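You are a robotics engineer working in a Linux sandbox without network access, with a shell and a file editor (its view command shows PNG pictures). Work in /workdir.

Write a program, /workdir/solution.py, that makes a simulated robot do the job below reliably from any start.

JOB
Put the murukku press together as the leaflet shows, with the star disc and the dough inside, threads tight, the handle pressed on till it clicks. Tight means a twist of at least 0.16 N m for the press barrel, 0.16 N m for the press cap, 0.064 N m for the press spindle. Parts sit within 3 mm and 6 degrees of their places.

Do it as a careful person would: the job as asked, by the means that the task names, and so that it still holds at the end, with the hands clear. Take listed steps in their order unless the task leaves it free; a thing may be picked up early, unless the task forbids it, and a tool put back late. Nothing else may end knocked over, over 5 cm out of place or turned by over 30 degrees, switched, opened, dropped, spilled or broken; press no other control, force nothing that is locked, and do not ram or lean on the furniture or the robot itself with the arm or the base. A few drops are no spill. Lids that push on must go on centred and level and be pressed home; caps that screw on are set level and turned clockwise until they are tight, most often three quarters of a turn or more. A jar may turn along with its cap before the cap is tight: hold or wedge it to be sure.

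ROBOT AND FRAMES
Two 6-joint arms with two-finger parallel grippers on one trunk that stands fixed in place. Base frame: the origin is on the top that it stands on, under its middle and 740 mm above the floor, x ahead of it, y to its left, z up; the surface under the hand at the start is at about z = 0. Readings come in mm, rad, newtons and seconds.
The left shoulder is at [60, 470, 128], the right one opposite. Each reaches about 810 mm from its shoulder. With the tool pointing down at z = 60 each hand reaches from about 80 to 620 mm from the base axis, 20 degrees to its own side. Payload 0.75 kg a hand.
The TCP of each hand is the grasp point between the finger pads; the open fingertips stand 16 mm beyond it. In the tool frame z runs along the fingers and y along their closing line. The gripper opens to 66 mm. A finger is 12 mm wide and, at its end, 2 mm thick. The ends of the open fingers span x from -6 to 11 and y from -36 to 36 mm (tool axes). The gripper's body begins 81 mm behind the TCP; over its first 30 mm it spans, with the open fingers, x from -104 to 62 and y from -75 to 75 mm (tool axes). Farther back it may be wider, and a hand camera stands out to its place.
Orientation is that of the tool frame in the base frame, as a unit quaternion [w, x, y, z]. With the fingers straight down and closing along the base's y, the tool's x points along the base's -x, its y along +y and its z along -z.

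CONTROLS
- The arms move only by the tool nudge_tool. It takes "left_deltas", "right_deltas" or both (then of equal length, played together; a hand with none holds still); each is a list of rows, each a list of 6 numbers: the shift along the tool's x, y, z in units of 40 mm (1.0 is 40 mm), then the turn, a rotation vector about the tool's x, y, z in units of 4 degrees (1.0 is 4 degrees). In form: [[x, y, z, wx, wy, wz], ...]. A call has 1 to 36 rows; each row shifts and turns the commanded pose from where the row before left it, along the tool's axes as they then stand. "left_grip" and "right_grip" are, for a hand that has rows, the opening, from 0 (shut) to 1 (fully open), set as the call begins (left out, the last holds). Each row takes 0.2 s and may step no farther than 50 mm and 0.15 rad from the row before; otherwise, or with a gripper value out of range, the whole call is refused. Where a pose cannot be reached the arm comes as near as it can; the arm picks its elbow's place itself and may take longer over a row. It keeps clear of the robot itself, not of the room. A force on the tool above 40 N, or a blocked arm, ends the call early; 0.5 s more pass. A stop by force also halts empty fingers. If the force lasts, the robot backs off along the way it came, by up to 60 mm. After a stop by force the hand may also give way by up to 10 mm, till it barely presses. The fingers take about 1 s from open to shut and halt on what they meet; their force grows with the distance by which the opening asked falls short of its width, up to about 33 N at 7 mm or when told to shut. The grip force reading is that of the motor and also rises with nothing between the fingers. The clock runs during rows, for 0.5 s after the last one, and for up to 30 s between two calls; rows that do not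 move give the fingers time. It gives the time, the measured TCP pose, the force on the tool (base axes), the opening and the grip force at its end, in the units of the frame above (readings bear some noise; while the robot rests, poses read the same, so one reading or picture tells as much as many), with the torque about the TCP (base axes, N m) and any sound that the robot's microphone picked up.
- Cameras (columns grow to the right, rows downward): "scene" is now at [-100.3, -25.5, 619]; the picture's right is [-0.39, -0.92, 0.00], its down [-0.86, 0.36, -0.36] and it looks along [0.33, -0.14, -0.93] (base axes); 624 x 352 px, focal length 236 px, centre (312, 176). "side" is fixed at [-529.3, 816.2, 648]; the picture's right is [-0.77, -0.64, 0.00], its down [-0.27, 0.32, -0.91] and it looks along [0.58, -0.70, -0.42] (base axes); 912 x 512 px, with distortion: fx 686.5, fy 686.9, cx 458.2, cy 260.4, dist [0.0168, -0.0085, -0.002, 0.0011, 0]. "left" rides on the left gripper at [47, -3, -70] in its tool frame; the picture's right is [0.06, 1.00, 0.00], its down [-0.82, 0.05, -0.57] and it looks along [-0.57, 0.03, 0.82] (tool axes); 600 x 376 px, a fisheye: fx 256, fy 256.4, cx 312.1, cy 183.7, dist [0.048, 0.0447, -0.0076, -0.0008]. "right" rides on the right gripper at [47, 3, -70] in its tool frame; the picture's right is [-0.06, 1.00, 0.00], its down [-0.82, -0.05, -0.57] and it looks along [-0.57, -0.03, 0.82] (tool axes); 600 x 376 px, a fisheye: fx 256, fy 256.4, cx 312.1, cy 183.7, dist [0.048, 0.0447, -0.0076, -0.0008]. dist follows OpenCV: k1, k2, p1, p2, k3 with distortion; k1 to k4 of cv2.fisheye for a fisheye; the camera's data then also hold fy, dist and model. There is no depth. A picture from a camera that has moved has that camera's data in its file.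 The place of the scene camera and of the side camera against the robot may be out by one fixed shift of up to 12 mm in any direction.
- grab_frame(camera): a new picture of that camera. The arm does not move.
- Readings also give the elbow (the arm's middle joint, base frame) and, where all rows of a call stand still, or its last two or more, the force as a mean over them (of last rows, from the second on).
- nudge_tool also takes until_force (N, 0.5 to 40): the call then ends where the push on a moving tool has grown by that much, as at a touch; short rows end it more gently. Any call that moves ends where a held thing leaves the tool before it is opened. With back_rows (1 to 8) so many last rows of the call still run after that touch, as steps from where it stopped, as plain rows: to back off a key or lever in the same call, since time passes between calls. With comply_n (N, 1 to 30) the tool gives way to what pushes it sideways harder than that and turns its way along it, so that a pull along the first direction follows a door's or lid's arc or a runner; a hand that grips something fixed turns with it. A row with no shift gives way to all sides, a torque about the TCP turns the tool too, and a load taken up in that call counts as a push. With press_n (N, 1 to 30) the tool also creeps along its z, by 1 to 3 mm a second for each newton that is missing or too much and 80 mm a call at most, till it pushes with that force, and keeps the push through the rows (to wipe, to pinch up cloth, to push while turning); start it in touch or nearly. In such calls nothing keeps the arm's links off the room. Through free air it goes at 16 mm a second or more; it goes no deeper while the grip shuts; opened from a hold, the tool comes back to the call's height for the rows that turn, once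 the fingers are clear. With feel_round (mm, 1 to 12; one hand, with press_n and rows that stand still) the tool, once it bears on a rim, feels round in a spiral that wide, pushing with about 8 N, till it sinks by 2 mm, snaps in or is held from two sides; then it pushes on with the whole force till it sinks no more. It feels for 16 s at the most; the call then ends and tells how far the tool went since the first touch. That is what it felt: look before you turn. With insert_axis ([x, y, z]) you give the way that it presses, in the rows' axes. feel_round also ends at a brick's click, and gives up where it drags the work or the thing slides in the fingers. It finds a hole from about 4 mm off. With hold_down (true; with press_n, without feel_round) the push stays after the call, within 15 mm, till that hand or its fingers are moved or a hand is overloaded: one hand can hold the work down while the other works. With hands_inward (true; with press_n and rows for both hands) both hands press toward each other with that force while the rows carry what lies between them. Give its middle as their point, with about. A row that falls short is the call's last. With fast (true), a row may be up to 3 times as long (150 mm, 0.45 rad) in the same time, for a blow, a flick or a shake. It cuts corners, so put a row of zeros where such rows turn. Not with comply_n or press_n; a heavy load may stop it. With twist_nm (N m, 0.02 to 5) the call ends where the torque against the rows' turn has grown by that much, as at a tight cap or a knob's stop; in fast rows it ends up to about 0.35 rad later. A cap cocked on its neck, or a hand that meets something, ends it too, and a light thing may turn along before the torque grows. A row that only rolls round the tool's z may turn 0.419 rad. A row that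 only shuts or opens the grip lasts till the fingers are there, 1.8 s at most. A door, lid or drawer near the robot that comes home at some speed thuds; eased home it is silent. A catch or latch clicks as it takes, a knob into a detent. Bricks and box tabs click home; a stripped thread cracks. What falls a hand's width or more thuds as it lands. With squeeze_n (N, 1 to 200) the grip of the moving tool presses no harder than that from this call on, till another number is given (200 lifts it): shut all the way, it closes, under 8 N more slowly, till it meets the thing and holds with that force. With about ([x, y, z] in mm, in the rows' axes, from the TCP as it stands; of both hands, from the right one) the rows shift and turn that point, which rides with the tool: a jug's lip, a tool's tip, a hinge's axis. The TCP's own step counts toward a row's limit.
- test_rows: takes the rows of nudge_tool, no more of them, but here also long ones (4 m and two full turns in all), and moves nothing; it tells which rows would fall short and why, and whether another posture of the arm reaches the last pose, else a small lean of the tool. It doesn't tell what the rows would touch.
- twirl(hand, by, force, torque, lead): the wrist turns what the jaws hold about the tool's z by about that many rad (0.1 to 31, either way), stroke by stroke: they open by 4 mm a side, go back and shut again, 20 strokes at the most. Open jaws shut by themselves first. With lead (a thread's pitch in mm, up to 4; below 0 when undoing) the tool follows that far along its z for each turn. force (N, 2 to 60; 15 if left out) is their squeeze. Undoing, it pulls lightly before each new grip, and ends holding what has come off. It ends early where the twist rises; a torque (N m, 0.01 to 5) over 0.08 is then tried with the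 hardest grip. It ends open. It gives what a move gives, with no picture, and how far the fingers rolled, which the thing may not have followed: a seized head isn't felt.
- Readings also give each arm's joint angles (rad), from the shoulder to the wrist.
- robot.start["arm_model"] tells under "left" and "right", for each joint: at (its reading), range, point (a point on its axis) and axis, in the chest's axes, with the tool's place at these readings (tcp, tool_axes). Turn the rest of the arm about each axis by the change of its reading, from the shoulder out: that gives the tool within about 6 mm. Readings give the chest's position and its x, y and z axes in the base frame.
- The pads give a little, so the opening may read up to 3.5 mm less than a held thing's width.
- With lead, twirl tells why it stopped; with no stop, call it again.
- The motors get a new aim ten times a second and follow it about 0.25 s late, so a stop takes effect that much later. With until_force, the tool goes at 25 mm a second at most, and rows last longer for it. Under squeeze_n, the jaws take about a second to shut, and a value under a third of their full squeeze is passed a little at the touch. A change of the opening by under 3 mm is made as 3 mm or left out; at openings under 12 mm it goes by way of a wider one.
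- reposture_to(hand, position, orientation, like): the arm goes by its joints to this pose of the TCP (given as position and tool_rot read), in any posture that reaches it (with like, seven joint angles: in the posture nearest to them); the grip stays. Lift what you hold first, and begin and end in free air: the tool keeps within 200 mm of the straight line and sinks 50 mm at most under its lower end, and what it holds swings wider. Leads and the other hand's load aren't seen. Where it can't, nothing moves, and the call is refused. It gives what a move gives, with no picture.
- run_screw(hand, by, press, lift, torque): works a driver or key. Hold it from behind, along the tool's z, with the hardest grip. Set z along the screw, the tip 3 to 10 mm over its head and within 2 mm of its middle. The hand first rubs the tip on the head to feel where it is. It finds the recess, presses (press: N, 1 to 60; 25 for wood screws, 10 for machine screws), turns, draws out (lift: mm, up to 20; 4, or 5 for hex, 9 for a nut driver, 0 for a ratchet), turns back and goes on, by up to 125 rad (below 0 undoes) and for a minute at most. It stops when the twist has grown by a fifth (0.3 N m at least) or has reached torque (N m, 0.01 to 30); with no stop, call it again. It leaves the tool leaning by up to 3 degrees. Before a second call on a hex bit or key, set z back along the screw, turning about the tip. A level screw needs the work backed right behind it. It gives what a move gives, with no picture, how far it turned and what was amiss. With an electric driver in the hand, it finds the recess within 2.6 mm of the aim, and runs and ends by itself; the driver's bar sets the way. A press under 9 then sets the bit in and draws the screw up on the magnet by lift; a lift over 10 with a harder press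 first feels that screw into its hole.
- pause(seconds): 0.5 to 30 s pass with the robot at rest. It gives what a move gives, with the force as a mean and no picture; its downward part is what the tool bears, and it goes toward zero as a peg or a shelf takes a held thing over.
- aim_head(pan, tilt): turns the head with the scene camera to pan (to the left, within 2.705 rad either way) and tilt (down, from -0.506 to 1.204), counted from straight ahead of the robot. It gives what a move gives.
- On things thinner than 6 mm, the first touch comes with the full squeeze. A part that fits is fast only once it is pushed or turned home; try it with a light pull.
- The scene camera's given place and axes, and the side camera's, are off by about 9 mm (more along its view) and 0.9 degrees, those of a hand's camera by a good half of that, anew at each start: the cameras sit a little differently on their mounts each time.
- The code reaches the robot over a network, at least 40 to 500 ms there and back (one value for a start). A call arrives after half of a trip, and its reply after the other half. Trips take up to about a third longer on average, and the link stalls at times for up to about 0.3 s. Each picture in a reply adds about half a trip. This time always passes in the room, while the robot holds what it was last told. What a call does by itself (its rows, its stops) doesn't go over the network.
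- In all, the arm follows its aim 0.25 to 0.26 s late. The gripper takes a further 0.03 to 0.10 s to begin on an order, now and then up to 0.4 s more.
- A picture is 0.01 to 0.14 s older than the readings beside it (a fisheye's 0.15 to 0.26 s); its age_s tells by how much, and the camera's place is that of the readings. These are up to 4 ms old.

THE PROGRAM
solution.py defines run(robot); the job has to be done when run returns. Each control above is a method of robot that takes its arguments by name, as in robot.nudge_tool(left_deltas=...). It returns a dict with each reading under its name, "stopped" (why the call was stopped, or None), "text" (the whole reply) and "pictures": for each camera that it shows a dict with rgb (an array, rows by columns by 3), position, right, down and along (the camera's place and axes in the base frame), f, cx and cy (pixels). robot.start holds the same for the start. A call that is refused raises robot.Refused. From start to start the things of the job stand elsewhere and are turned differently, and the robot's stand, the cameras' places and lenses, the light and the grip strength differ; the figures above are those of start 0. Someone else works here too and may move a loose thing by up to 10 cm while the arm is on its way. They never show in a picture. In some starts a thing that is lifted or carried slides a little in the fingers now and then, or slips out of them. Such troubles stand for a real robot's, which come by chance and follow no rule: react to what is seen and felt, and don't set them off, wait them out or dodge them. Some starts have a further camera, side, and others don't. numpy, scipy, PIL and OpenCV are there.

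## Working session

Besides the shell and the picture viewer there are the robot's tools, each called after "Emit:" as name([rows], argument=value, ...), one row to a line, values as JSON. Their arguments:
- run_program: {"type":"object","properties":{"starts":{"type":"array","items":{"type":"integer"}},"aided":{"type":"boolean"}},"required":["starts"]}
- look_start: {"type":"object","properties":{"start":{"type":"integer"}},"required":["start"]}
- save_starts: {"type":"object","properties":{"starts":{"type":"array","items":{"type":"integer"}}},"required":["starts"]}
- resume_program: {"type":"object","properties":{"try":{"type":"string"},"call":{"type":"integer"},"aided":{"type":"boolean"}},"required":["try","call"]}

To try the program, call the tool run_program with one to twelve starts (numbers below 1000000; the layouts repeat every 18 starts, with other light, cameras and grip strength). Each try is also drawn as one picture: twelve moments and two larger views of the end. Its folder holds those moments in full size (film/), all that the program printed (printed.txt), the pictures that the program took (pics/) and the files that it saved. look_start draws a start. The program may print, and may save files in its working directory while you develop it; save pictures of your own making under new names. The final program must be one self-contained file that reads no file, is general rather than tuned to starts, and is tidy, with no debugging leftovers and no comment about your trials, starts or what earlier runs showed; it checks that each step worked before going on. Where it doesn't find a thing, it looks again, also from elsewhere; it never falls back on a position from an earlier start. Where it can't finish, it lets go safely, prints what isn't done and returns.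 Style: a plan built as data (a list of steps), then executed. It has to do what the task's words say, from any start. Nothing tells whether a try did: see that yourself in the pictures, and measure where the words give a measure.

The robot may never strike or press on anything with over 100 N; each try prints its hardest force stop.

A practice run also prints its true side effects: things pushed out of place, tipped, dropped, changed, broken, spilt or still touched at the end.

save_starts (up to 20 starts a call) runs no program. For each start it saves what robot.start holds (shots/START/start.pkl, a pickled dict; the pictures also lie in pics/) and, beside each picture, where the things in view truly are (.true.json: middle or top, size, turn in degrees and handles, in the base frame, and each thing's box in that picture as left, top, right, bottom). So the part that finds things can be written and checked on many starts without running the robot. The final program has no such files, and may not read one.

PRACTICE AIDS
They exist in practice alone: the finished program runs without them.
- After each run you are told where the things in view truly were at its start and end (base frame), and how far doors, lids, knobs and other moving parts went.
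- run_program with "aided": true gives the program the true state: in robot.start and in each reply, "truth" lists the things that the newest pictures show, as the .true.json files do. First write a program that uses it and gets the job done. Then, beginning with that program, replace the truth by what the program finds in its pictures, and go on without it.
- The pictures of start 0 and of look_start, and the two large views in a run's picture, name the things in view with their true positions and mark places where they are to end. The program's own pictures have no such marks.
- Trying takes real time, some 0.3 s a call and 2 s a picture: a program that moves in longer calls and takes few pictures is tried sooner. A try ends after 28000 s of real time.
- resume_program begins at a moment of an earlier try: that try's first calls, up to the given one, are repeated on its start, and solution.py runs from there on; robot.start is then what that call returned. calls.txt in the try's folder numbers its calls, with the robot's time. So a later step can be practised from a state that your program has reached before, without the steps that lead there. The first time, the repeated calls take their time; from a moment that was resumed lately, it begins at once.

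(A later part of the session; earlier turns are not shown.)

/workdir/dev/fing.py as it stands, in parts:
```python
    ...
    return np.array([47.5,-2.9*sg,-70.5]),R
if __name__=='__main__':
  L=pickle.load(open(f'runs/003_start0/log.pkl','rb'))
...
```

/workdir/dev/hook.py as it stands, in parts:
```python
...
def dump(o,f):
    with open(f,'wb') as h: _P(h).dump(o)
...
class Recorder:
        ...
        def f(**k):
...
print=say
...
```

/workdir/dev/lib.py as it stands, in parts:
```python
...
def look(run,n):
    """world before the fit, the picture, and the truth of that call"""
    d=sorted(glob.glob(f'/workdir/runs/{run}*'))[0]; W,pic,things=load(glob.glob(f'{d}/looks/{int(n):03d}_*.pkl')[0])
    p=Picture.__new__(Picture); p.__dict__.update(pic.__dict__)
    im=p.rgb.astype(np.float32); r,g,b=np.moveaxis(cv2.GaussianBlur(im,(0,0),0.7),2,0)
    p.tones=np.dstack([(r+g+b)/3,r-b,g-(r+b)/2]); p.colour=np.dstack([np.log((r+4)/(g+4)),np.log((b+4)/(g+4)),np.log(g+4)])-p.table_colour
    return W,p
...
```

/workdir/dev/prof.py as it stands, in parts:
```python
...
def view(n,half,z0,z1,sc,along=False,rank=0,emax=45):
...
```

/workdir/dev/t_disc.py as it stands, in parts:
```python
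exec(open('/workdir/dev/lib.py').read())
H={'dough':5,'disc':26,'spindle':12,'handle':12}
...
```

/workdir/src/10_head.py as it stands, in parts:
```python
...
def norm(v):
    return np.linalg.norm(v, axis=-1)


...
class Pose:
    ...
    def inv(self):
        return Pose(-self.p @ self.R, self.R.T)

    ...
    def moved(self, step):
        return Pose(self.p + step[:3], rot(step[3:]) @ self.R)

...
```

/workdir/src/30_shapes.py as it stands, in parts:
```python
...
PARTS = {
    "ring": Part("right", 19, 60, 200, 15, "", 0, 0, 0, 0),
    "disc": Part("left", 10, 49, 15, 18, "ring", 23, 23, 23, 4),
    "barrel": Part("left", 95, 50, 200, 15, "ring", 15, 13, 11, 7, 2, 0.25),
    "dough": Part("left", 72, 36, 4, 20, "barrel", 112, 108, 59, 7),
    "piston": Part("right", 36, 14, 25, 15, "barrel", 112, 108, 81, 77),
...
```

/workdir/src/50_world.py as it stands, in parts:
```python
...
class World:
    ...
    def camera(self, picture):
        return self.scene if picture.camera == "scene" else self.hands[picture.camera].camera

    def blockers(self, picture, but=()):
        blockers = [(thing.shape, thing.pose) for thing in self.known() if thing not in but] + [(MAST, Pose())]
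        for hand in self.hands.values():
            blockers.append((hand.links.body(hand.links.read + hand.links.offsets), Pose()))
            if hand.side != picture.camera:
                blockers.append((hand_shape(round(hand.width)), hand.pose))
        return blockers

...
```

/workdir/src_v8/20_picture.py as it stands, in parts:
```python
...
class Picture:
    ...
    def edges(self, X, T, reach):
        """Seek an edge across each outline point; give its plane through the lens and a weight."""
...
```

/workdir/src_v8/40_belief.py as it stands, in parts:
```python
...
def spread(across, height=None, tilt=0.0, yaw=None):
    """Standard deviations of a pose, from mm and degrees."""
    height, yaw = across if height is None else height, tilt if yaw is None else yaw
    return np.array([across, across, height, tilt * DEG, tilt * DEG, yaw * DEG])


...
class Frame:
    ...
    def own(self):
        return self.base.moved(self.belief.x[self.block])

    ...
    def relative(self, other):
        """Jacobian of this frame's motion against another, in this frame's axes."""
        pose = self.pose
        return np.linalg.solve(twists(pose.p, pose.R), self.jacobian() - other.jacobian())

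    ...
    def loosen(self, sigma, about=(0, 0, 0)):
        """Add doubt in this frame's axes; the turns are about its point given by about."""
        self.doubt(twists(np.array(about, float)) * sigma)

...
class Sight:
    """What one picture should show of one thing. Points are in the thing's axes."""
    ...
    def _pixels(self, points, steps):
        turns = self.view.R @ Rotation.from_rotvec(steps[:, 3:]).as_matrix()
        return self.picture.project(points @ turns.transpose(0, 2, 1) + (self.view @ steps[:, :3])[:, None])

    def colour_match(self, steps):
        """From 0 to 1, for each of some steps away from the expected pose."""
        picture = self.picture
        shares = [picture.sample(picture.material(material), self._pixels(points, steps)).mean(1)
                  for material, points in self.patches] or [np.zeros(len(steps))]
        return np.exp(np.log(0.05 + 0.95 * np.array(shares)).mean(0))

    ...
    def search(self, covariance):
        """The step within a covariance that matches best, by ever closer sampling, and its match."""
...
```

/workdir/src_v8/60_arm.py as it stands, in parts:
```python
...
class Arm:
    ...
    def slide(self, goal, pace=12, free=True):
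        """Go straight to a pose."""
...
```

View /workdir/v/a.png

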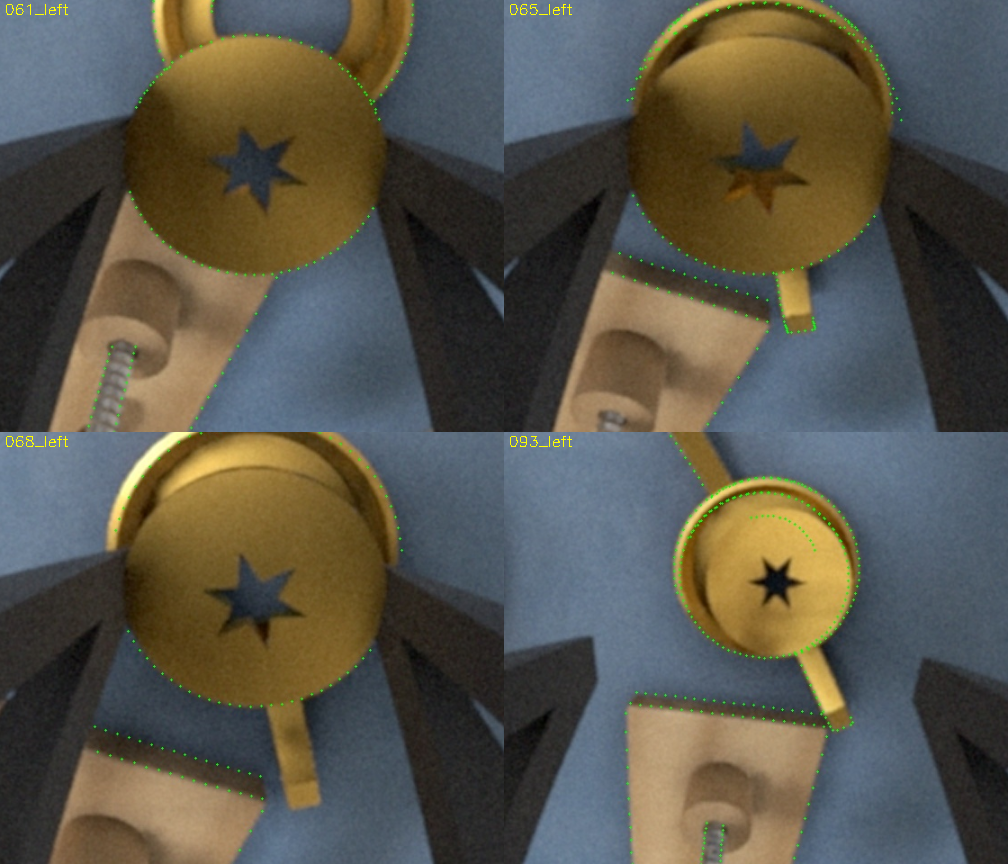

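```bash
cd /workdir && cat > dev/t_slide.py <<'E'
exec(open('/workdir/dev/lib.py').read())
import re,multiprocessing as mp
def one(f):
    run=f.split('/')[1]; out=[]; prev={}
    for l in open(f):
        m=re.match(r'\s+LOOK (\d+)_(left|right)',l)
        if not m: continue
        try: W,p=look(run,m[1])
        except Exception: return out
        h=W.hands[m[2]]; t=h.held
        if not t: continue
        e=re.search(t.name[:4]+r':([0-9.]+)\[(.*?)\](MOVED\S*)?',l)
        cam,bl=W.camera(p),W.blockers(p); s=Sight(t,p,cam,bl)
        if not s.telling: continue
        J=t.relative(cam); a,near=s.search(J@W.belief.P@J.T)
        t.loosen(spread(2.5,5,3,5*bool(t.shape.period)),about=t.own.inv().p)
        b,far=s.search(J@W.belief.P@J.T)
        def fitting(step):
            v=s.view@Pose().moved(step); pl,w=p.edges(v@s.X,s.T@v.R.T,2); X=v@s.X
            return np.mean((abs((pl*X).sum(1)*p.focal[0]/norm(X))<1)*w)
        px=norm(s._pixels(s.X,a[None])-s._pixels(s.X,b[None])).mean()
        err=np.array([float(v) for v in e[2].split(',')]) if e else None
        jump=norm(err-prev[t.name]) if e and t.name in prev else -1
        if e: prev[t.name]=err
        out.append((run,int(m[1]),t.name,near,far,fitting(a),fitting(b),px,jump,e[3] if e else 'MISS',s.colour_match(a[None])[0],s.colour_match(b[None])[0]))
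    return out
if __name__=='__main__':
    fs=sorted(glob.glob('runs/039*/calls.log')+glob.glob('runs/04[2-9]*/calls.log')+glob.glob('runs/05*/calls.log'))
    with mp.get_context('fork').Pool(2) as P: R=sum(P.map(one,fs),[])
    pickle.dump(R,open('/tmp/slide.pkl','wb')); print(len(R))
    for r in sorted(R,key=lambda r:(r[2],r[3])):
        if r[4]>r[3]+0.1: print('%s %d %s near %.2f far %.2f fit %.2f %.2f px %.1f jump %.1f %s col %.2f %.2f'%r)
    for n in PARTS: print(n,np.percentile([r[3] for r in R if r[2]==n],[2,10,50]),np.percentile([r[5] for r in R if r[2]==n],[2,10,50]))
E
OMP_NUM_THREADS=1 timeout 570 python3 dev/t_slide.py
```

```text
1734
046_start54 151 barrel near 0.80 far 0.96 fit 0.12 0.10 px 19.2 jump -1.0 MISS col 0.77 0.87
046_start61 94 barrel near 1.11 far 1.43 fit 0.38 0.60 px 11.6 jump -1.0 MOVED[2,2,14][-1,0,0] col 0.71 0.84
046_start56 198 barrel near 1.14 far 1.50 fit 0.24 0.63 px 13.1 jump 8.5 MOVED[-16,1,4][-1,-9,0] col 0.92 0.94
052_start76 141 barrel near 1.20 far 1.47 fit 0.27 0.61 px 7.2 jump 4.0 MOVED[-9,0,0][0,-6,0] col 0.90 0.91
039_start44 85 barrel near 1.28 far 1.48 fit 0.38 0.64 px 5.4 jump 3.7 MOVED[-7,0,2][1,-4,0] col 0.92 0.91
046_start205 224 barrel near 1.34 far 1.59 fit 0.39 0.68 px 6.6 jump 1.7 MOVED[5,0,0][0,3,0] col 0.92 0.93
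039_start44 72 barrel near 1.40 far 1.54 fit 0.61 0.81 px 4.1 jump 2.3 MOVED[4,0,-2][0,2,0] col 0.78 0.83
039_start44 80 barrel near 1.40 far 1.53 fit 0.58 0.67 px 2.8 jump 2.1 None col 0.83 0.84
046_start56 185 barrel near 1.41 far 1.54 fit 0.51 0.58 px 5.5 jump 4.3 MOVED[6,0,-3][0,3,0] col 0.89 0.90
052_start76 128 barrel near 1.46 far 1.59 fit 0.56 0.47 px 4.7 jump 1.9 MOVED[5,0,1][0,3,0] col 0.87 0.91
046_start54 240 barrel near 1.48 far 1.67 fit 0.57 0.60 px 5.1 jump 2.3 None col 0.90 0.93
046_start56 182 barrel near 1.49 far 1.60 fit 0.48 0.48 px 4.7 jump 3.9 MOVED[7,1,-2][0,3,0] col 0.93 0.94
039_start41 90 barrel near 1.53 far 1.64 fit 0.46 0.51 px 2.2 jump 1.5 None col 0.87 0.90
046_start61 573 cap near 1.32 far 1.55 fit 0.15 0.60 px 4.0 jump 1.6 None col 1.00 1.00
046_start54 634 cap near 1.34 far 1.51 fit 0.24 0.38 px 2.4 jump 2.0 MOVED[0,0,2][1,4,0] col 1.00 1.00
039_start43 236 cap near 1.36 far 1.52 fit 0.34 0.62 px 1.9 jump 1.3 MOVED[0,0,2][2,4,0] col 1.00 1.00
039_start39 270 cap near 1.39 far 1.65 fit 0.12 0.64 px 2.8 jump 2.5 None col 1.00 1.00
046_start61 498 cap near 1.47 far 1.63 fit 0.36 0.66 px 2.4 jump 0.4 None col 1.00 1.00
039_start37 271 cap near 1.50 far 1.63 fit 0.36 0.66 px 3.1 jump 0.6 None col 1.00 1.00
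042_start51 325 cap near 1.54 far 1.66 fit 0.16 0.65 px 2.0 jump 3.1 None col 1.00 1.00
049_start79 60 disc near 1.43 far 1.80 fit 0.13 0.88 px 3.3 jump 2.0 None col 1.00 1.00
042_start49 64 disc near 1.59 far 1.76 fit 0.34 0.90 px 4.2 jump 1.7 None col 1.00 1.00
052_start68 65 disc near 1.65 far 1.75 fit 0.76 0.53 px 11.8 jump 7.4 MOVED[6,0,-4][3,-8,0] col 1.00 0.99
052_start68 68 disc near 1.68 far 1.81 fit 0.61 0.55 px 6.6 jump 3.2 MOVED[3,0,-2][1,-5,0] col 1.00 1.00
052_start77 33 disc near 1.69 far 1.79 fit 0.69 0.77 px 1.7 jump 0.8 None col 1.00 1.00
050_start64 326 dough near 1.06 far 1.20 fit 0.28 0.17 px 18.9 jump -1.0 MISS col 0.75 0.94
050_start64 400 dough near 1.22 far 1.40 fit 0.32 0.45 px 3.4 jump 4.1 MOVED[-2,-5,4][5,-1,0] col 0.77 0.81
046_start57 373 dough near 1.28 far 1.43 fit 0.24 0.39 px 2.8 jump 6.9 MOVED[0,3,4][-2,1,0] col 0.84 0.90
051_start65 253 dough near 1.32 far 1.59 fit 0.24 0.60 px 5.0 jump 4.5 MOVED[8,0,0][0,7,0] col 0.98 0.92
046_start55 403 dough near 1.34 far 1.63 fit 0.10 0.35 px 6.3 jump 4.8 MOVED[3,1,-6][0,-5,-1] col 0.99 0.97
051_start64 292 dough near 1.35 far 1.54 fit 0.31 0.47 px 6.1 jump 6.5 MOVED[-5,-3,8][2,2,0] col 0.81 0.92
046_start54 387 dough near 1.35 far 1.49 fit 0.22 0.45 px 6.5 jump 5.2 MOVED[8,0,-8][1,3,1] col 1.00 0.90
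039_start43 167 dough near 1.42 far 1.60 fit 0.39 0.75 px 3.2 jump 1.6 MOVED[1,0,5][0,1,0] col 0.97 0.98
039_start43 164 dough near 1.44 far 1.55 fit 0.52 0.42 px 1.4 jump 2.2 None col 0.87 0.94
046_start54 321 dough near 1.50 far 1.69 fit 0.69 0.64 px 2.3 jump -1.0 MOVED[0,0,6][0,-1,0] col 0.93 0.99
046_start61 347 dough near 1.50 far 1.64 fit 0.35 0.75 px 2.8 jump 2.8 MOVED[5,0,-2][0,3,0] col 1.00 0.95
046_start61 772 handle near 0.55 far 1.16 fit 0.17 0.91 px 7.1 jump 0.2 MOVED[0,0,1][0,1,4] col 0.29 0.37
039_start44 438 handle near 0.73 far 1.17 fit 0.18 0.81 px 7.7 jump 1.3 MOVED[1,0,0][0,0,3] col 0.52 0.47
052_start76 492 handle near 0.76 far 1.20 fit 0.16 0.68 px 7.4 jump 3.1 MOVED[0,0,1][0,0,4] col 0.54 0.54
052_start74 434 handle near 0.94 far 1.10 fit 0.83 0.78 px 4.4 jump 1.2 None col 0.21 0.44
052_start77 476 handle near 0.97 far 1.13 fit 0.46 0.31 px 23.1 jump -1.0 MISS col 0.30 0.71
046_start61 777 handle near 0.97 far 1.08 fit 0.89 0.72 px 9.4 jump 2.9 None col 0.24 0.46
052_start69 446 handle near 0.99 far 1.10 fit 0.79 0.23 px 13.7 jump -1.0 MISS col 0.29 0.84
039_start36 483 handle near 1.00 far 1.11 fit 0.82 0.42 px 5.9 jump 1.4 None col 0.35 0.64
052_start67 515 handle near 1.01 far 1.15 fit 0.91 0.57 px 6.4 jump 1.3 None col 0.23 0.47
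046_start54 800 handle near 1.02 far 1.27 fit 0.36 0.70 px 4.8 jump 0.7 None col 0.42 0.55
042_start48 430 handle near 1.04 far 1.15 fit 0.94 0.90 px 2.2 jump 1.6 None col 0.26 0.35
052_start67 566 handle near 1.04 far 1.14 fit 0.98 0.56 px 7.5 jump 1.1 None col 0.25 0.44
052_start71 505 handle near 1.04 far 1.23 fit 0.26 0.95 px 3.5 jump 3.5 None col 0.38 0.42
052_start67 620 handle near 1.05 far 1.17 fit 0.89 0.55 px 5.9 jump 2.8 None col 0.32 0.56
052_start76 501 handle near 1.06 far 1.23 fit 0.91 0.72 px 6.5 jump 0.8 None col 0.32 0.58
052_start76 508 handle near 1.07 far 1.18 fit 0.88 0.74 px 2.4 jump 0.4 None col 0.34 0.50
052_start77 494 handle near 1.07 far 1.18 fit 0.87 0.47 px 4.5 jump 0.5 None col 0.32 0.49
042_start53 461 handle near 1.08 far 1.20 fit 0.91 0.59 px 3.0 jump 1.3 None col 0.29 0.43
039_start44 441 handle near 1.08 far 1.18 fit 0.89 0.61 px 11.8 jump 0.5 None col 0.34 0.58
052_start72 463 handle near 1.08 far 1.23 fit 0.92 0.40 px 3.4 jump 1.3 None col 0.37 0.56
052_start72 471 handle near 1.09 far 1.23 fit 0.86 0.65 px 1.8 jump 0.7 None col 0.33 0.49
042_start49 472 handle near 1.09 far 1.19 fit 0.88 0.42 px 10.4 jump 1.9 MOVED[2,1,1][0,2,-2] col 0.32 0.69
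052_start67 625 handle near 1.10 far 1.22 fit 0.93 0.74 px 3.3 jump 1.6 None col 0.36 0.57
042_start49 461 handle near 1.10 far 1.35 fit 0.45 0.79 px 3.6 jump 2.2 MOVED[0,-1,-1][3,0,-2] col 0.34 0.62
039_start37 448 handle near 1.10 far 1.21 fit 0.83 0.46 px 6.3 jump 0.5 None col 0.36 0.62
052_start67 598 handle near 1.10 far 1.23 fit 0.89 0.73 px 6.1 jump 1.7 MOVED[-2,-1,0][3,0,0] col 0.35 0.51
052_start67 613 handle near 1.11 far 1.27 fit 0.70 0.62 px 3.0 jump 1.1 None col 0.43 0.62
052_start76 495 handle near 1.13 far 1.29 fit 0.91 0.76 px 2.8 jump 1.2 None col 0.39 0.62
052_start67 610 handle near 1.14 far 1.33 fit 0.94 0.61 px 4.0 jump 1.7 MOVED[0,-1,-1][3,0,0] col 0.38 0.65
052_start67 452 handle near 1.15 far 1.37 fit 0.95 0.61 px 6.0 jump 1.2 None col 0.37 0.68
052_start78 447 handle near 1.16 far 1.27 fit 0.91 0.55 px 3.4 jump 1.4 None col 0.48 0.69
042_start49 463 handle near 1.16 far 1.28 fit 0.92 0.55 px 5.7 jump 1.0 None col 0.38 0.58
052_start71 520 handle near 1.17 far 1.43 fit 0.93 0.69 px 5.1 jump 4.3 None col 0.42 0.73
042_start51 505 handle near 1.20 far 1.32 fit 0.97 0.67 px 6.1 jump 0.6 None col 0.38 0.58
039_start41 437 handle near 1.21 far 1.35 fit 0.99 0.75 px 3.7 jump 0.0 None col 0.37 0.59
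052_start71 528 handle near 1.23 far 1.39 fit 0.95 0.79 px 2.3 jump 0.8 None col 0.46 0.66
052_start71 573 handle near 1.23 far 1.34 fit 0.95 0.75 px 2.4 jump 1.2 None col 0.42 0.59
052_start71 578 handle near 1.24 far 1.37 fit 0.96 0.82 px 2.5 jump 0.9 None col 0.43 0.62
052_start67 481 handle near 1.24 far 1.37 fit 0.91 0.62 px 3.9 jump 3.2 None col 0.43 0.62
039_start40 464 handle near 1.24 far 1.40 fit 0.89 0.86 px 2.1 jump 0.9 None col 0.50 0.69
052_start67 578 handle near 1.25 far 1.48 fit 0.95 0.64 px 3.6 jump 4.2 None col 0.48 0.78
052_start67 458 handle near 1.25 far 1.63 fit 0.94 0.60 px 3.8 jump 0.8 None col 0.44 0.90
039_start40 457 handle near 1.25 far 1.39 fit 0.90 0.56 px 4.4 jump 0.2 None col 0.50 0.72
052_start67 495 handle near 1.26 far 1.51 fit 0.75 0.60 px 3.3 jump 1.4 None col 0.53 0.83
049_start58 724 handle near 1.27 far 1.40 fit 0.98 0.71 px 3.7 jump 1.4 None col 0.38 0.58
052_start67 585 handle near 1.28 far 1.46 fit 0.91 0.46 px 6.3 jump 2.2 MOVED[2,-1,0][3,0,0] col 0.56 0.85
052_start71 533 handle near 1.29 far 1.48 fit 0.73 0.75 px 13.2 jump 1.4 None col 0.55 0.84
052_start67 468 handle near 1.31 far 1.48 fit 0.87 0.80 px 3.2 jump 1.5 MOVED[0,-3,0][8,0,0] col 0.51 0.73
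042_start51 498 handle near 1.33 far 1.47 fit 0.95 0.66 px 3.1 jump 2.5 None col 0.49 0.68
039_start38 493 handle near 1.34 far 1.45 fit 0.81 0.78 px 1.9 jump 1.0 None col 0.64 0.84
052_start67 485 handle near 1.36 far 1.49 fit 0.74 0.61 px 5.2 jump 2.2 MOVED[1,-2,-1][6,0,0] col 0.58 0.76
052_start67 580 handle near 1.36 far 1.54 fit 0.80 0.61 px 4.6 jump 1.5 MOVED[1,-3,-2][7,1,0] col 0.62 0.84
042_start50 465 handle near 1.38 far 1.48 fit 0.87 0.91 px 1.1 jump -1.0 None col 0.63 0.71
039_start38 484 handle near 1.38 far 1.49 fit 0.89 0.63 px 2.4 jump 1.5 None col 0.61 0.82
049_start58 361 piston near 0.70 far 1.83 fit 0.17 0.71 px 31.3 jump 13.0 MOVED[12,-1,10][1,-14,2] col 0.50 1.00
051_start66 352 piston near 1.11 far 1.49 fit 0.06 0.40 px 8.8 jump 2.4 MOVED[3,-7,8][7,8,3] col 0.99 0.97
042_start45 240 piston near 1.15 far 1.65 fit 0.28 0.79 px 8.2 jump 1.2 MOVED[0,0,9][0,0,0] col 0.76 1.00
049_start79 275 piston near 1.41 far 1.66 fit 0.36 0.73 px 5.1 jump 0.7 MOVED[0,0,5][0,0,0] col 0.88 1.00
050_start64 501 piston near 1.52 far 1.64 fit 0.69 0.05 px 1.8 jump 4.0 MOVED[0,0,0][6,0,2] col 0.68 0.96
046_start61 470 piston near 1.53 far 1.65 fit 0.59 0.65 px 3.3 jump 4.1 MOVED[3,-1,-3][0,1,0] col 0.94 0.98
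051_start65 556 piston near 1.60 far 1.77 fit 0.37 0.75 px 3.9 jump 0.6 MOVED[-4,2,5][-5,-10,1] col 0.95 0.96
051_start62 616 piston near 1.61 far 1.72 fit 0.46 0.65 px 3.2 jump 1.7 MOVED[-2,0,1][-1,-6,0] col 1.00 1.00
039_start42 322 spindle near 0.95 far 1.06 fit 0.71 0.36 px 19.1 jump 11.4 MOVED[-3,-1,12][0,-3,0] col 0.42 0.83
ring [1.6 1.6 1.7] [0.5 0.6 0.7]
disc [1.6 1.7 1.8] [0.6 0.7 0.9]
barrel [1.3 1.4 1.5] [0.4 0.5 0.7]
dough [1.3 1.5 1.6] [0.2 0.5 0.8]
piston [1.4 1.6 1.7] [0.4 0.6 0.8]
cap [1.5 1.5 1.6] [0.2 0.5 0.6]
spindle [0.8 0.8 1. ] [0.4 0.5 0.6]
handle [0.8 1.  1.1] [0.4 0.7 0.9]
```

```bash
cd /workdir && ls && wc -l src/*.py && cat src/50_world.py
```

```text
__pycache__
build.py
dev
mont.py
pics
runs
sheet.py
shots
solution.py
src
src_v1
src_v2
src_v3
src_v4
src_v5
src_v6
src_v7
src_v8
start0
v
   186 src/10_head.py
   163 src/20_picture.py
   303 src/30_shapes.py
   225 src/40_belief.py
   433 src/50_world.py
   290 src/60_arm.py
   972 src/70_job.py
  2572 total
class Links:
    """The chain of one arm, with estimated errors of its joint readings and of its base."""

    JOINTS = [0, 1, 3, 4, 5, 6]
    CRANK = 0.196   # the line from shoulder to elbow leans so far when the shoulder reads 0

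    def __init__(self, belief, model, chest):
        self.belief = belief
        self.block = belief.add(np.r_[np.array([1.5, 0.9, 0.9, 3, 2.2, 2.4]) * DEG, 6, 6, 6])
        self.zero, self.limits, points, axes = (np.array(model[key])[self.JOINTS]
                                                for key in ("at", "range", "point", "axis"))
        self.points, self.axes = points + chest, unit(axes)
        self.tool = Pose(model["tcp"] + chest, Rotation.from_matrix(np.transpose(model["tool_axes"])).as_matrix())
        self.clockwise = np.sign(self.axes[5] @ self.tool.R[:, 2])
        self.read = self.zero

    @property
    def offsets(self):
        return self.belief.x[self.block][:6]

    @property
    def shift(self):
        return self.belief.x[self.block][6:]

    def forward(self, angles):
        """The tool's pose, and a point on each joint's axis, and the axes, without any errors."""
        link, points, axes = Pose(), [], []
        for point, axis, angle in zip(self.points, self.axes, angles - self.zero):
            points.append(link @ point)
            axes.append(link.R @ axis)
            turn = rot(axis * angle)
            link = link @ Pose(point - turn @ point, turn)
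        return link @ self.tool, np.array(points), np.array(axes)

    def rates(self, angles):
        tool, points, axes = self.forward(angles)
        return tool, np.vstack([np.cross(axes, tool.p - points).T, axes.T])

    def guess(self, pose):
        """Rough joint angles for a pose, with the elbow up; None if it is out of reach."""
        shoulder, elbow, wrist = self.points[[1, 2, 4]]
        dx, dy, dz = way = pose @ self.tool.local(wrist) - shoulder
        a, b, c = norm(np.array([elbow - shoulder, wrist - elbow, way]))
        if not abs(a - b) < c < a + b:
            return None
        slope = np.arctan2(np.hypot(dx, dy), dz)
        upper = slope - np.arccos((a * a + c * c - b * b) / (2 * a * c)) - self.CRANK
        fore = slope + np.arccos((b * b + c * c - a * a) / (2 * b * c))
        angles = np.array([np.arctan2(dy, dx) * self.axes[0, 2], upper, fore - upper, 0, 0, 0])
        R = self.forward(angles)[0].R.T @ pose.R
        angles[3:] = (self.clockwise * np.arctan2(R[1, 2], R[0, 2]), np.arccos(np.clip(R[2, 2], -1, 1)),
                      self.clockwise * np.arctan2(R[2, 1], -R[2, 0]))
        return angles

    def inverse(self, pose, angles):
        """Joint angles for a pose, near to the given ones; None if it is out of reach."""
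        weights = np.repeat([1, 200], 3)
        for _ in range(40):
            tool, J = self.rates(angles)
            J, miss = J * weights[:, None], tool.step_to(pose) * weights
            if norm(miss) < 0.003:
                return angles
            step = np.linalg.solve(J.T @ J + np.eye(6), J.T @ miss)
            angles = angles + step / max(1, abs(step).max() / 0.5)
        return None

    @property
    def pose(self):
        return self.forward(self.read + self.offsets)[0].shifted(self.shift)

    def jacobian(self):
        _, points, axes = self.forward(self.read + self.offsets)
        J = self.belief.jacobian()
        J[:, self.block] = np.c_[np.vstack([np.cross(points + self.shift, axes).T, axes.T]), np.eye(6, 3)]
        return J

    def body(self, angles):
        """Base, upper arm and forearm as solids in the base frame."""
        points = self.forward(angles)[1] + self.shift
        solids = [Tube(0, 105, 0, 25, Pose(points[0] * (1, 1, 0))), Tube(0, 70, 0, 150, Pose(points[0] * (1, 1, 0)))]
        for a, b, radius in ((points[1], points[2], 40), (points[2], points[4], 40),
                             (0.4 * points[2] + 0.6 * points[4], points[4], 54)):
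            turn = Rotation.align_vectors([b - a], [EZ])[0].as_matrix()
            solids.append(Tube(0, radius, -20, norm(b - a) + 20, Pose(a, turn)))
        return Shape(0, solids)


class Hand(Frame):
    """The tool's true frame. Its own correction is the play that differs from pose to pose."""

    PLAY = spread(0.9, tilt=0.25)

    def __init__(self, belief, side, start):
        self.side = side
        self.links = Links(belief, start["arm_model"][side], np.array(start["chest position"]))
        super().__init__(belief, Pose(), self.PLAY, self.links)
        self.held, self.held_width = None, 0.0
        self.take_readings(start)
        mount = self.links.forward(self.links.read)[0].inv() @ Picture(side, start["pictures"][side]).given
        self.camera = Frame(belief, mount, spread(5, tilt=0.6), self)
        self.fingers = Thing(belief, "fingers", None)
        self.fingers.put(Pose(), spread(0.15), self)
        self.camera_checked = False

    @property
    def lost_hold(self):
        return self.held is not None and self.width < self.held_width - 5

    def hold(self, thing):
        thing.attach(self)
        tilt = 3 if thing.fallen else 0.7
        thing.loosen(spread(1, 0.5, tilt, 2 * bool(thing.shape.period)), about=thing.own.inv().p)
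        self.held, self.held_width, thing.as_found, thing.fallen = thing, self.width, False, False
        if thing.name == "dough":
            thing.base = thing.base @ upright((0, 0, 0), wrap(thing.own.inv().yaw, np.pi))
            thing.shape = Squashed(thing.shape, self.width / 37.8)

    def release(self):
        thing, self.held = self.held, None
        thing.shape = SHAPES[thing.name]
        return thing

    def take_readings(self, reply):
        links = self.links
        w, x, y, z = reply[self.side + "_tool_rot"]
        read = Pose(reply[self.side + "_position"], Rotation.from_quat([x, y, z, w]).as_matrix())
        angles = np.array(reply[self.side + "_joint angles"])[links.JOINTS]
        # The position is given more finely than the joint angles.
        tool, J = links.rates(angles)
        weights = np.repeat([1 / 0.08, 1 / 0.0008], 3)
        J, miss = J * weights[:, None], tool.step_to(read) * weights
        angles = angles + np.linalg.solve(J.T @ J + np.eye(6) / 0.0004 ** 2, J.T @ miss)
        keep = np.exp(-max(norm(angles - links.read) - 0.003, 0) / 0.6)
        self.fade(keep, self.PLAY * np.sqrt(1 - keep ** 2))
        links.read, self.width = angles, reply[self.side + "_width"]


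class World:
    """Where everything is, as far as the pictures tell."""

    MATCH, DISCOVERY, SURE, FITTING = 0.8, 1.15, 1.35, 0.35
    SUPPORTS = "saucer", "disc holder", "spindle holder"
    STANDS_ON = {"disc": ("disc holder", 26, 100), "handle": ("spindle holder", 12, 50), "dough": (None, 5, 480)}

    def __init__(self, start):
        self.belief = Belief()
        self.hands = {side: Hand(self.belief, side, start) for side in SIDE}
        self.scene = Frame(self.belief, Picture("scene", start["pictures"]["scene"]).given, spread(12, tilt=0.9))
        self.things = {name: Thing(self.belief, name, shape) for name, shape in SHAPES.items()}
        self.table_colours = {}
        self.heard = ""

    def __getitem__(self, name):
        return self.things[name]

    def known(self):
        return [thing for thing in self.things.values() if thing.base]

    def camera(self, picture):
        return self.scene if picture.camera == "scene" else self.hands[picture.camera].camera

    def blockers(self, picture, but=()):
        blockers = [(thing.shape, thing.pose) for thing in self.known() if thing not in but] + [(MAST, Pose())]
        for hand in self.hands.values():
            blockers.append((hand.links.body(hand.links.read + hand.links.offsets), Pose()))
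            if hand.side != picture.camera:
                blockers.append((hand_shape(round(hand.width)), hand.pose))
        return blockers

    def group(self, thing):
        """A thing and all that has been put into it."""
        return [thing] + [other for other in self.known() if other.parent is thing]

    def standing(self, but=()):
        but = [*but, *(hand.held for hand in self.hands.values())]
        return [(MAST, Pose())] + [(thing.shape, thing.pose) for thing in self.known() if thing not in but]

    def ground(self, points):
        """Height of the table, or of the saucer or holder, under each of some points."""
        heights = np.zeros(len(points))
        for support in (self[name] for name in self.SUPPORTS if self[name].base):
            feet = support.pose.local(points) * (1, 1, 0)
            for solid in support.shape.solids:
                if solid is not PEG:
                    under = solid.cuts(feet, feet + 50 * EZ, 0)
                    heights[under] = np.maximum(heights[under], solid.top)
        return heights

    def obstacles(self, hand, but=()):
        """What a hand has to keep clear of."""
        other = self.hands["left" if hand.side == "right" else "right"]
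        load = [(other.held.shape, other.held.pose)] if other.held and other.held not in but else []
        return self.standing(but) + load + [
            (hand_shape(round(other.width)), other.pose),
            (other.links.body(other.links.read + other.links.offsets), Pose()),
            (ARM_BASE, Pose(hand.links.points[0] * (1, 1, 0)))]

    def develop(self, camera, data):
        """Make a Picture; a hand's own fingers first tell how its camera sits, then are left out."""
        picture = Picture(camera, data, self.table_colours.get(camera))
        self.table_colours[camera] = picture.table_colour
        hand = self.hands.get(camera)
        if hand:
            if not hand.camera_checked and hand.width > 64 and not hand.held:
                hand.fingers.shape = open_fingers(hand.width)
                hand.camera_checked = bool(self.fit(picture, [hand.fingers], []))
            for outline in finger_outlines(hand.width + 2 * bool(hand.held)):
                picture.blank(hand.camera.own.local(outline))
        return picture

    def update(self, picture, sought=()):
        """Take in a picture, and follow up what has slid or been moved. Gives the things that it confirms."""
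        hand = self.hands.get(picture.camera)
        if hand and hand.held:
            held = hand.held
            sigma = spread(2.5, 5, 3, 5 * bool(held.shape.period))
            self.allow_for(held, picture, lambda: held.loosen(sigma, about=held.own.inv().p))
        things = [thing for thing in self.known() if thing.shape.outlines and not thing.enclosed]
        loose = [thing for thing in things if thing.parent is self.belief]
        for thing in loose:
            if hand is None or any(member in sought for member in self.group(thing)):
                self.follow(thing, picture)
        things = [thing for thing in things if not (thing.fallen and thing.missed)]
        seen = self.fit(picture, things, self.blockers(picture))
        for thing in loose:
            group = self.group(thing)
            thing.missed = not any(member in seen for member in group) and any(member.missed for member in group)
        return seen

    def matches(self, thing, picture):
        """How well a picture shows a thing and its contents, as far as it should show them."""
        camera, blockers = self.camera(picture), self.blockers(picture)
        sights = [Sight(member, picture, camera, blockers) for member in self.group(thing) if not member.enclosed]
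        pairs = [(sight, sight.thing.relative(camera)) for sight in sights if sight.telling]
        return [sight.search(J @ self.belief.P @ J.T)[1] for sight, J in pairs]

    def allow_for(self, thing, picture, loosen):
        """Loosen a thing if it shows clearly better a little off its place. Gives the better match."""
        near, tight = self.matches(thing, picture), self.belief.P.copy()
        if not near:
            return None
        loosen()
        far = self.matches(thing, picture)
        if np.mean(far) < np.mean(near) + 0.1:
            self.belief.P = tight
        return max(np.mean(near), np.mean(far))

    def follow(self, thing, picture):
        """Seek a thing round its place if it does not show well there."""
        if thing.fallen and thing.missed:
            self.seek_again(thing, picture, 250)
            return
        match = self.allow_for(thing, picture, lambda: thing.unsettle(6, 8))
        if thing.missed if match is None else match < self.SURE:
            self.seek_again(thing, picture, least=(match or 0) + 0.2)

    def fit(self, picture, things, blockers):
        """Correct the belief by the outlines of some things. Gives those that fit."""
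        belief, camera = self.belief, self.camera(picture)
        prior = belief.x.copy(), belief.P.copy()
        sights = [Sight(thing, picture, camera, blockers) for thing in things]
        found = []
        for first in sorted(sights, key=lambda sight: -sight.coverage * len(sight.X)):
            thing = first.thing
            sight = Sight(thing, picture, camera, blockers) if first.telling else first
            if sight.telling:
                J = thing.relative(camera)
                step, match = sight.search(J @ belief.P @ J.T)
                if match > self.MATCH:
                    belief.update([sight.rough_evidence(step)])
                    found.append(thing)
                elif sight.coverage > 0.6:
                    thing.missed = True
        while True:
            sights = [Sight(thing, picture, camera, blockers) for thing in found]
            sights = [sight for sight in sights if len(sight.X) >= 10]
            for reach in (4, 3, 2, 2, 2):
                belief.update([sight.edge_evidence(reach) for sight in sights], prior)
            found = [sight.thing for sight in sights if sight.fitting > self.FITTING]
            if len(found) == len(sights):
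                break
        for thing in found:
            thing.missed = False
        return found

    def likely_poses(self, thing, shape, picture, spots):
        """The few poses, resting on some of the spots, whose colours match the picture best."""
        eye, leaflet = self.camera(picture).pose, self["leaflet"]
        patches = shape.patches if thing.as_found else shape.own
        spots = spots[picture.over_table(picture.project(eye.local(spots)))]
        if leaflet.base:
            # What shows against the leaflet may be one of its drawings.
            behind = 2 * (spots + shape.rest @ shape.middle) - eye.p
            spots = spots[~leaflet.shape.cuts(leaflet.pose.local(behind), leaflet.pose.local(eye.p)[None])]
        if isinstance(shape, Toppled):
            near = picture.project(eye.local(spots[:, None] + circle(18, (shape.rest @ shape.middle)[2], 12)))
            spots = spots[picture.sample(picture.material(patches[0][0]), near).max(1) > 0.5]
            yaws = np.arange(0, 360, 7.5) * DEG
        elif shape.period:
            yaws = np.arange(-90, 90, 7.5) * DEG
        else:
            yaws = [thing.pose.yaw if thing.base else 0.0]
        candidates = []
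        for yaw in yaws:
            left, merit, turn = spots, np.zeros(len(spots)), upright((0, 0, 0), yaw) @ shape.rest
            for material, points in patches:
                pixels = picture.project(eye.local(left)[:, None] + (turn @ points[::1 + len(points) // 13]) @ eye.R)
                merit = merit + np.log(0.1 + picture.sample(picture.material(material), pixels).mean(1))
                keep = np.argsort(-merit)[:max(300, (merit > merit.max(initial=-9) - 0.9).sum())]
                left, merit = left[keep], merit[keep]
            candidates += [(m, turn.shifted(p)) for m, p in zip(merit[:150], left)]
        poses = []
        for _, pose in sorted(candidates, key=lambda candidate: -candidate[0]):
            if len(poses) < 6 and all(norm(pose.p - other.p) > 20 for other in poses):
                poses.append(pose)
        return poses

    def perches(self, thing, shapes, picture):
        """Likely shapes and poses of a part that fell onto the press: in its place, or caught on the rim."""
        part = PARTS[thing.name]
        mouth = self[part.support].top
        yield shapes[0], upright((*mouth[:2], part.rest if part.turns else part.home))
        if thing.name == "piston":
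            for yaw, tilt in itertools.product(range(0, 360, 20), (28, 50, 72, 94)):
                yield ASKEW, upright(mouth, yaw * DEG) @ Pose((4, 0, 2), rot(tilt * DEG * EY)) @ Pose(-ASKEW.middle)
        for shape in (shape for shape in shapes if shape.rest.tilt < 100 * DEG):
            for pose in self.likely_poses(thing, shape, picture, mouth + dots(30, 3))[:1]:
                pivot = pose @ shape.middle
                axis = pose.R[:, 1] if isinstance(shape, Toppled) else unit(np.cross(EZ, pivot - mouth))
                for tilt in (0, -15, 15, -30, 30):
                    yield shape, Pose(pivot - abs(tilt) / 5 * EZ, rot(tilt * DEG * axis)) @ pose.shifted(-pivot)

    def discover(self, thing, picture, centre, reach, height=None, least=0):
        """Seek a thing round a centre, at a given height or on whatever is there. Tells if it was found."""
        camera, group, standing = self.camera(picture), self.group(thing), SHAPES[thing.name]
        blockers = self.blockers(picture, but=group)
        pitch = 6 if norm(standing.patches[0][1]).max() > 80 else 3
        spots = lattice(*[np.arange(c - reach, c + reach, pitch) for c in centre[:2]], [height or 0])
        spots = spots[norm(spots[:, :2] - centre[:2]) < reach]
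        if height is None and thing.name not in self.SUPPORTS:
            spots[:, 2] = self.ground(spots)
        for other, at in () if height else blockers:
            spots = spots[other.distance(at.local(spots + 3 * EZ)) > -1]
        shapes = [standing] + (toppled(thing.name) if thing.fallen else [])
        if thing.name == "spindle":
            # It stands nowhere but in its socket, and is too thin to be found from afar.
            shapes = shapes[1:] if picture.camera in SIDE else []
        candidates = [(shape, pose, None) for shape in shapes
                      for pose in self.likely_poses(thing, shape, picture, spots)]
        if thing.name == "spindle":
            candidates.append((standing, self["spindle holder"].pose @ SOCKET, (0.5, 2.5)))
        elif thing.fallen and picture.camera in SIDE and PARTS[thing.name].support in ("ring", "barrel"):
            candidates += [(shape, pose, (4, 7)) for shape, pose in self.perches(thing, shapes, picture)]
        if thing.fallen and thing.name != "barrel":
            least = max(least, self.SURE)
        best = max(least, self.DISCOVERY if standing.outlines else 0.5), None, None, None
        for shape, pose, known_play in candidates:
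            match, pose, play = self.try_out(thing, shape, pose, known_play, picture, blockers)
            if thing.fallen and match > best[0] - 0.25:
                match, pose, play = self.try_out(thing, shape, pose, known_play, picture, blockers)
            match -= 0.04 * (shape is not standing)
            if match > best[0]:
                best = match, shape, pose, play
        _, shape, pose, play = best
        if shape is None:
            return False
        if thing.base and shape.period == np.pi:
            pose = pose @ upright((0, 0, 0), np.pi * round((thing.pose.yaw - pose.yaw) / np.pi))
        if thing.name == "barrel" and shape is not standing:
            pose = max(pose, pose @ Pose(standing.height * EZ, rot(np.pi * EX)), key=lambda end: sum(
                picture.groove(camera.pose.inv() @ end, 25.3, z) for z in BARREL_GROOVES))
        thing.shape = shape
        thing.put(pose, np.zeros(6))
        thing.doubt(shape.swing(pose) * spread(40, *play, 10 * bool(shape.period)))
        thing.observe(camera, camera.pose.inv() @ pose, shape.swing(pose) * spread(3, 50, 30, 2))
        return True

    def try_out(self, thing, shape, pose, play, picture, blockers):
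        """Match a thing near a pose. Gives the match, the best pose, and the play of its height and tilt."""
        if play is None:
            play = (3, 0.2) if thing.base and pose.p[2] > shape.rest.p[2] + 1 else (0.3, 0.2)
            if thing.fallen:
                pose, leaning = self.settled(thing, shape, pose)
                play = (2.5, 5) if leaning else play
        contents = [(member.shape, pose @ member.own) for member in self.group(thing)[1:]]
        sight = Sight(thing, picture, self.camera(picture), blockers + contents, shape, pose)
        if sight.coverage < 0.3 or not sight.patches:
            return 0, pose, play
        root = shape.swing(pose) * spread(5, max(play[0], 1), play[1], 6 * bool(shape.period))
        step, match = sight.search(root @ root.T)
        found = pose @ Pose().moved(step)
        if play[1] < 1:
            found = Pose((*found.p[:2], pose.p[2]), rot((found.step_to(pose)[3:]) * (1, 1, 0)) @ found.R)
        return match - 0.4 * (1 - sight.coverage) * thing.fallen, found, play

    def settled(self, thing, shape, pose):
        """How a thing would come to rest from a pose, and whether it then leans on or touches another."""
        middle, points = pose @ shape.middle, pose @ shape.surface
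        ground = self.ground(points)
        if np.ptp(ground[points[:, 2] < points[:, 2].min() + 12]) > 0:
            levers = np.c_[(points - middle)[:, :2], np.ones(len(points))]
            x, y, rise = linprog(EZ, -levers, points[:, 2] - ground, bounds=[(-0.4, 0.4)] * 2 + [(None, None)]).x
            return Pose(middle + rise * EZ, rot((y, -x, 0))) @ pose.shifted(-middle), True
        others = self.standing(self.group(thing))
        return pose, min(other.gap(at.local(points + 4 * EZ)) for other, at in others) < 3.5

    def seek_again(self, thing, picture, reach=130, least=0):
        """Seek a thing round the place where it was last. Tells if its outlines fit a new place."""
        belief, found = self.belief, False
        state = thing.shape, thing.base, belief.x.copy(), belief.P.copy()
        if self.discover(thing, picture, thing.middle, reach, least=least):
            moved = thing.shape, thing.base, belief.x.copy(), belief.P.copy()
            shown = [member for member in self.group(thing) if not member.enclosed]
            if found := bool(self.fit(picture, shown, self.blockers(picture))):
                state = moved
                for member in shown:
                    member.missed = False
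        thing.shape, thing.base, belief.x, belief.P = state
        return found

    def take_stock(self, picture):
        """Seek all things that have not been found yet."""
        for name in ("leaflet", "disc holder", "spindle holder", "ring", "cap", "piston", "barrel", "dough",
                     "saucer", "disc", "handle"):
            support, height, reach = self.STANDS_ON.get(name, (None, 0, 480))
            if self[name].base is None and (support is None or self[support].base):
                self.discover(self[name], picture, self[support].pose.p if support else (180, 0), reach, height)
        holder, handle, spindle = self["spindle holder"], self["handle"], self["spindle"]
        if spindle.base is None and handle.base:
            # The spindle is too thin to be found from afar; its socket lies opposite the handle.
            if holder.pose.local(handle.pose.p)[0] < 0:
                holder.base = holder.base @ upright((0, 0, 0), np.pi)
            spindle.put(SOCKET, spread(1.5, 0.5, 0.7, 0), holder)
```

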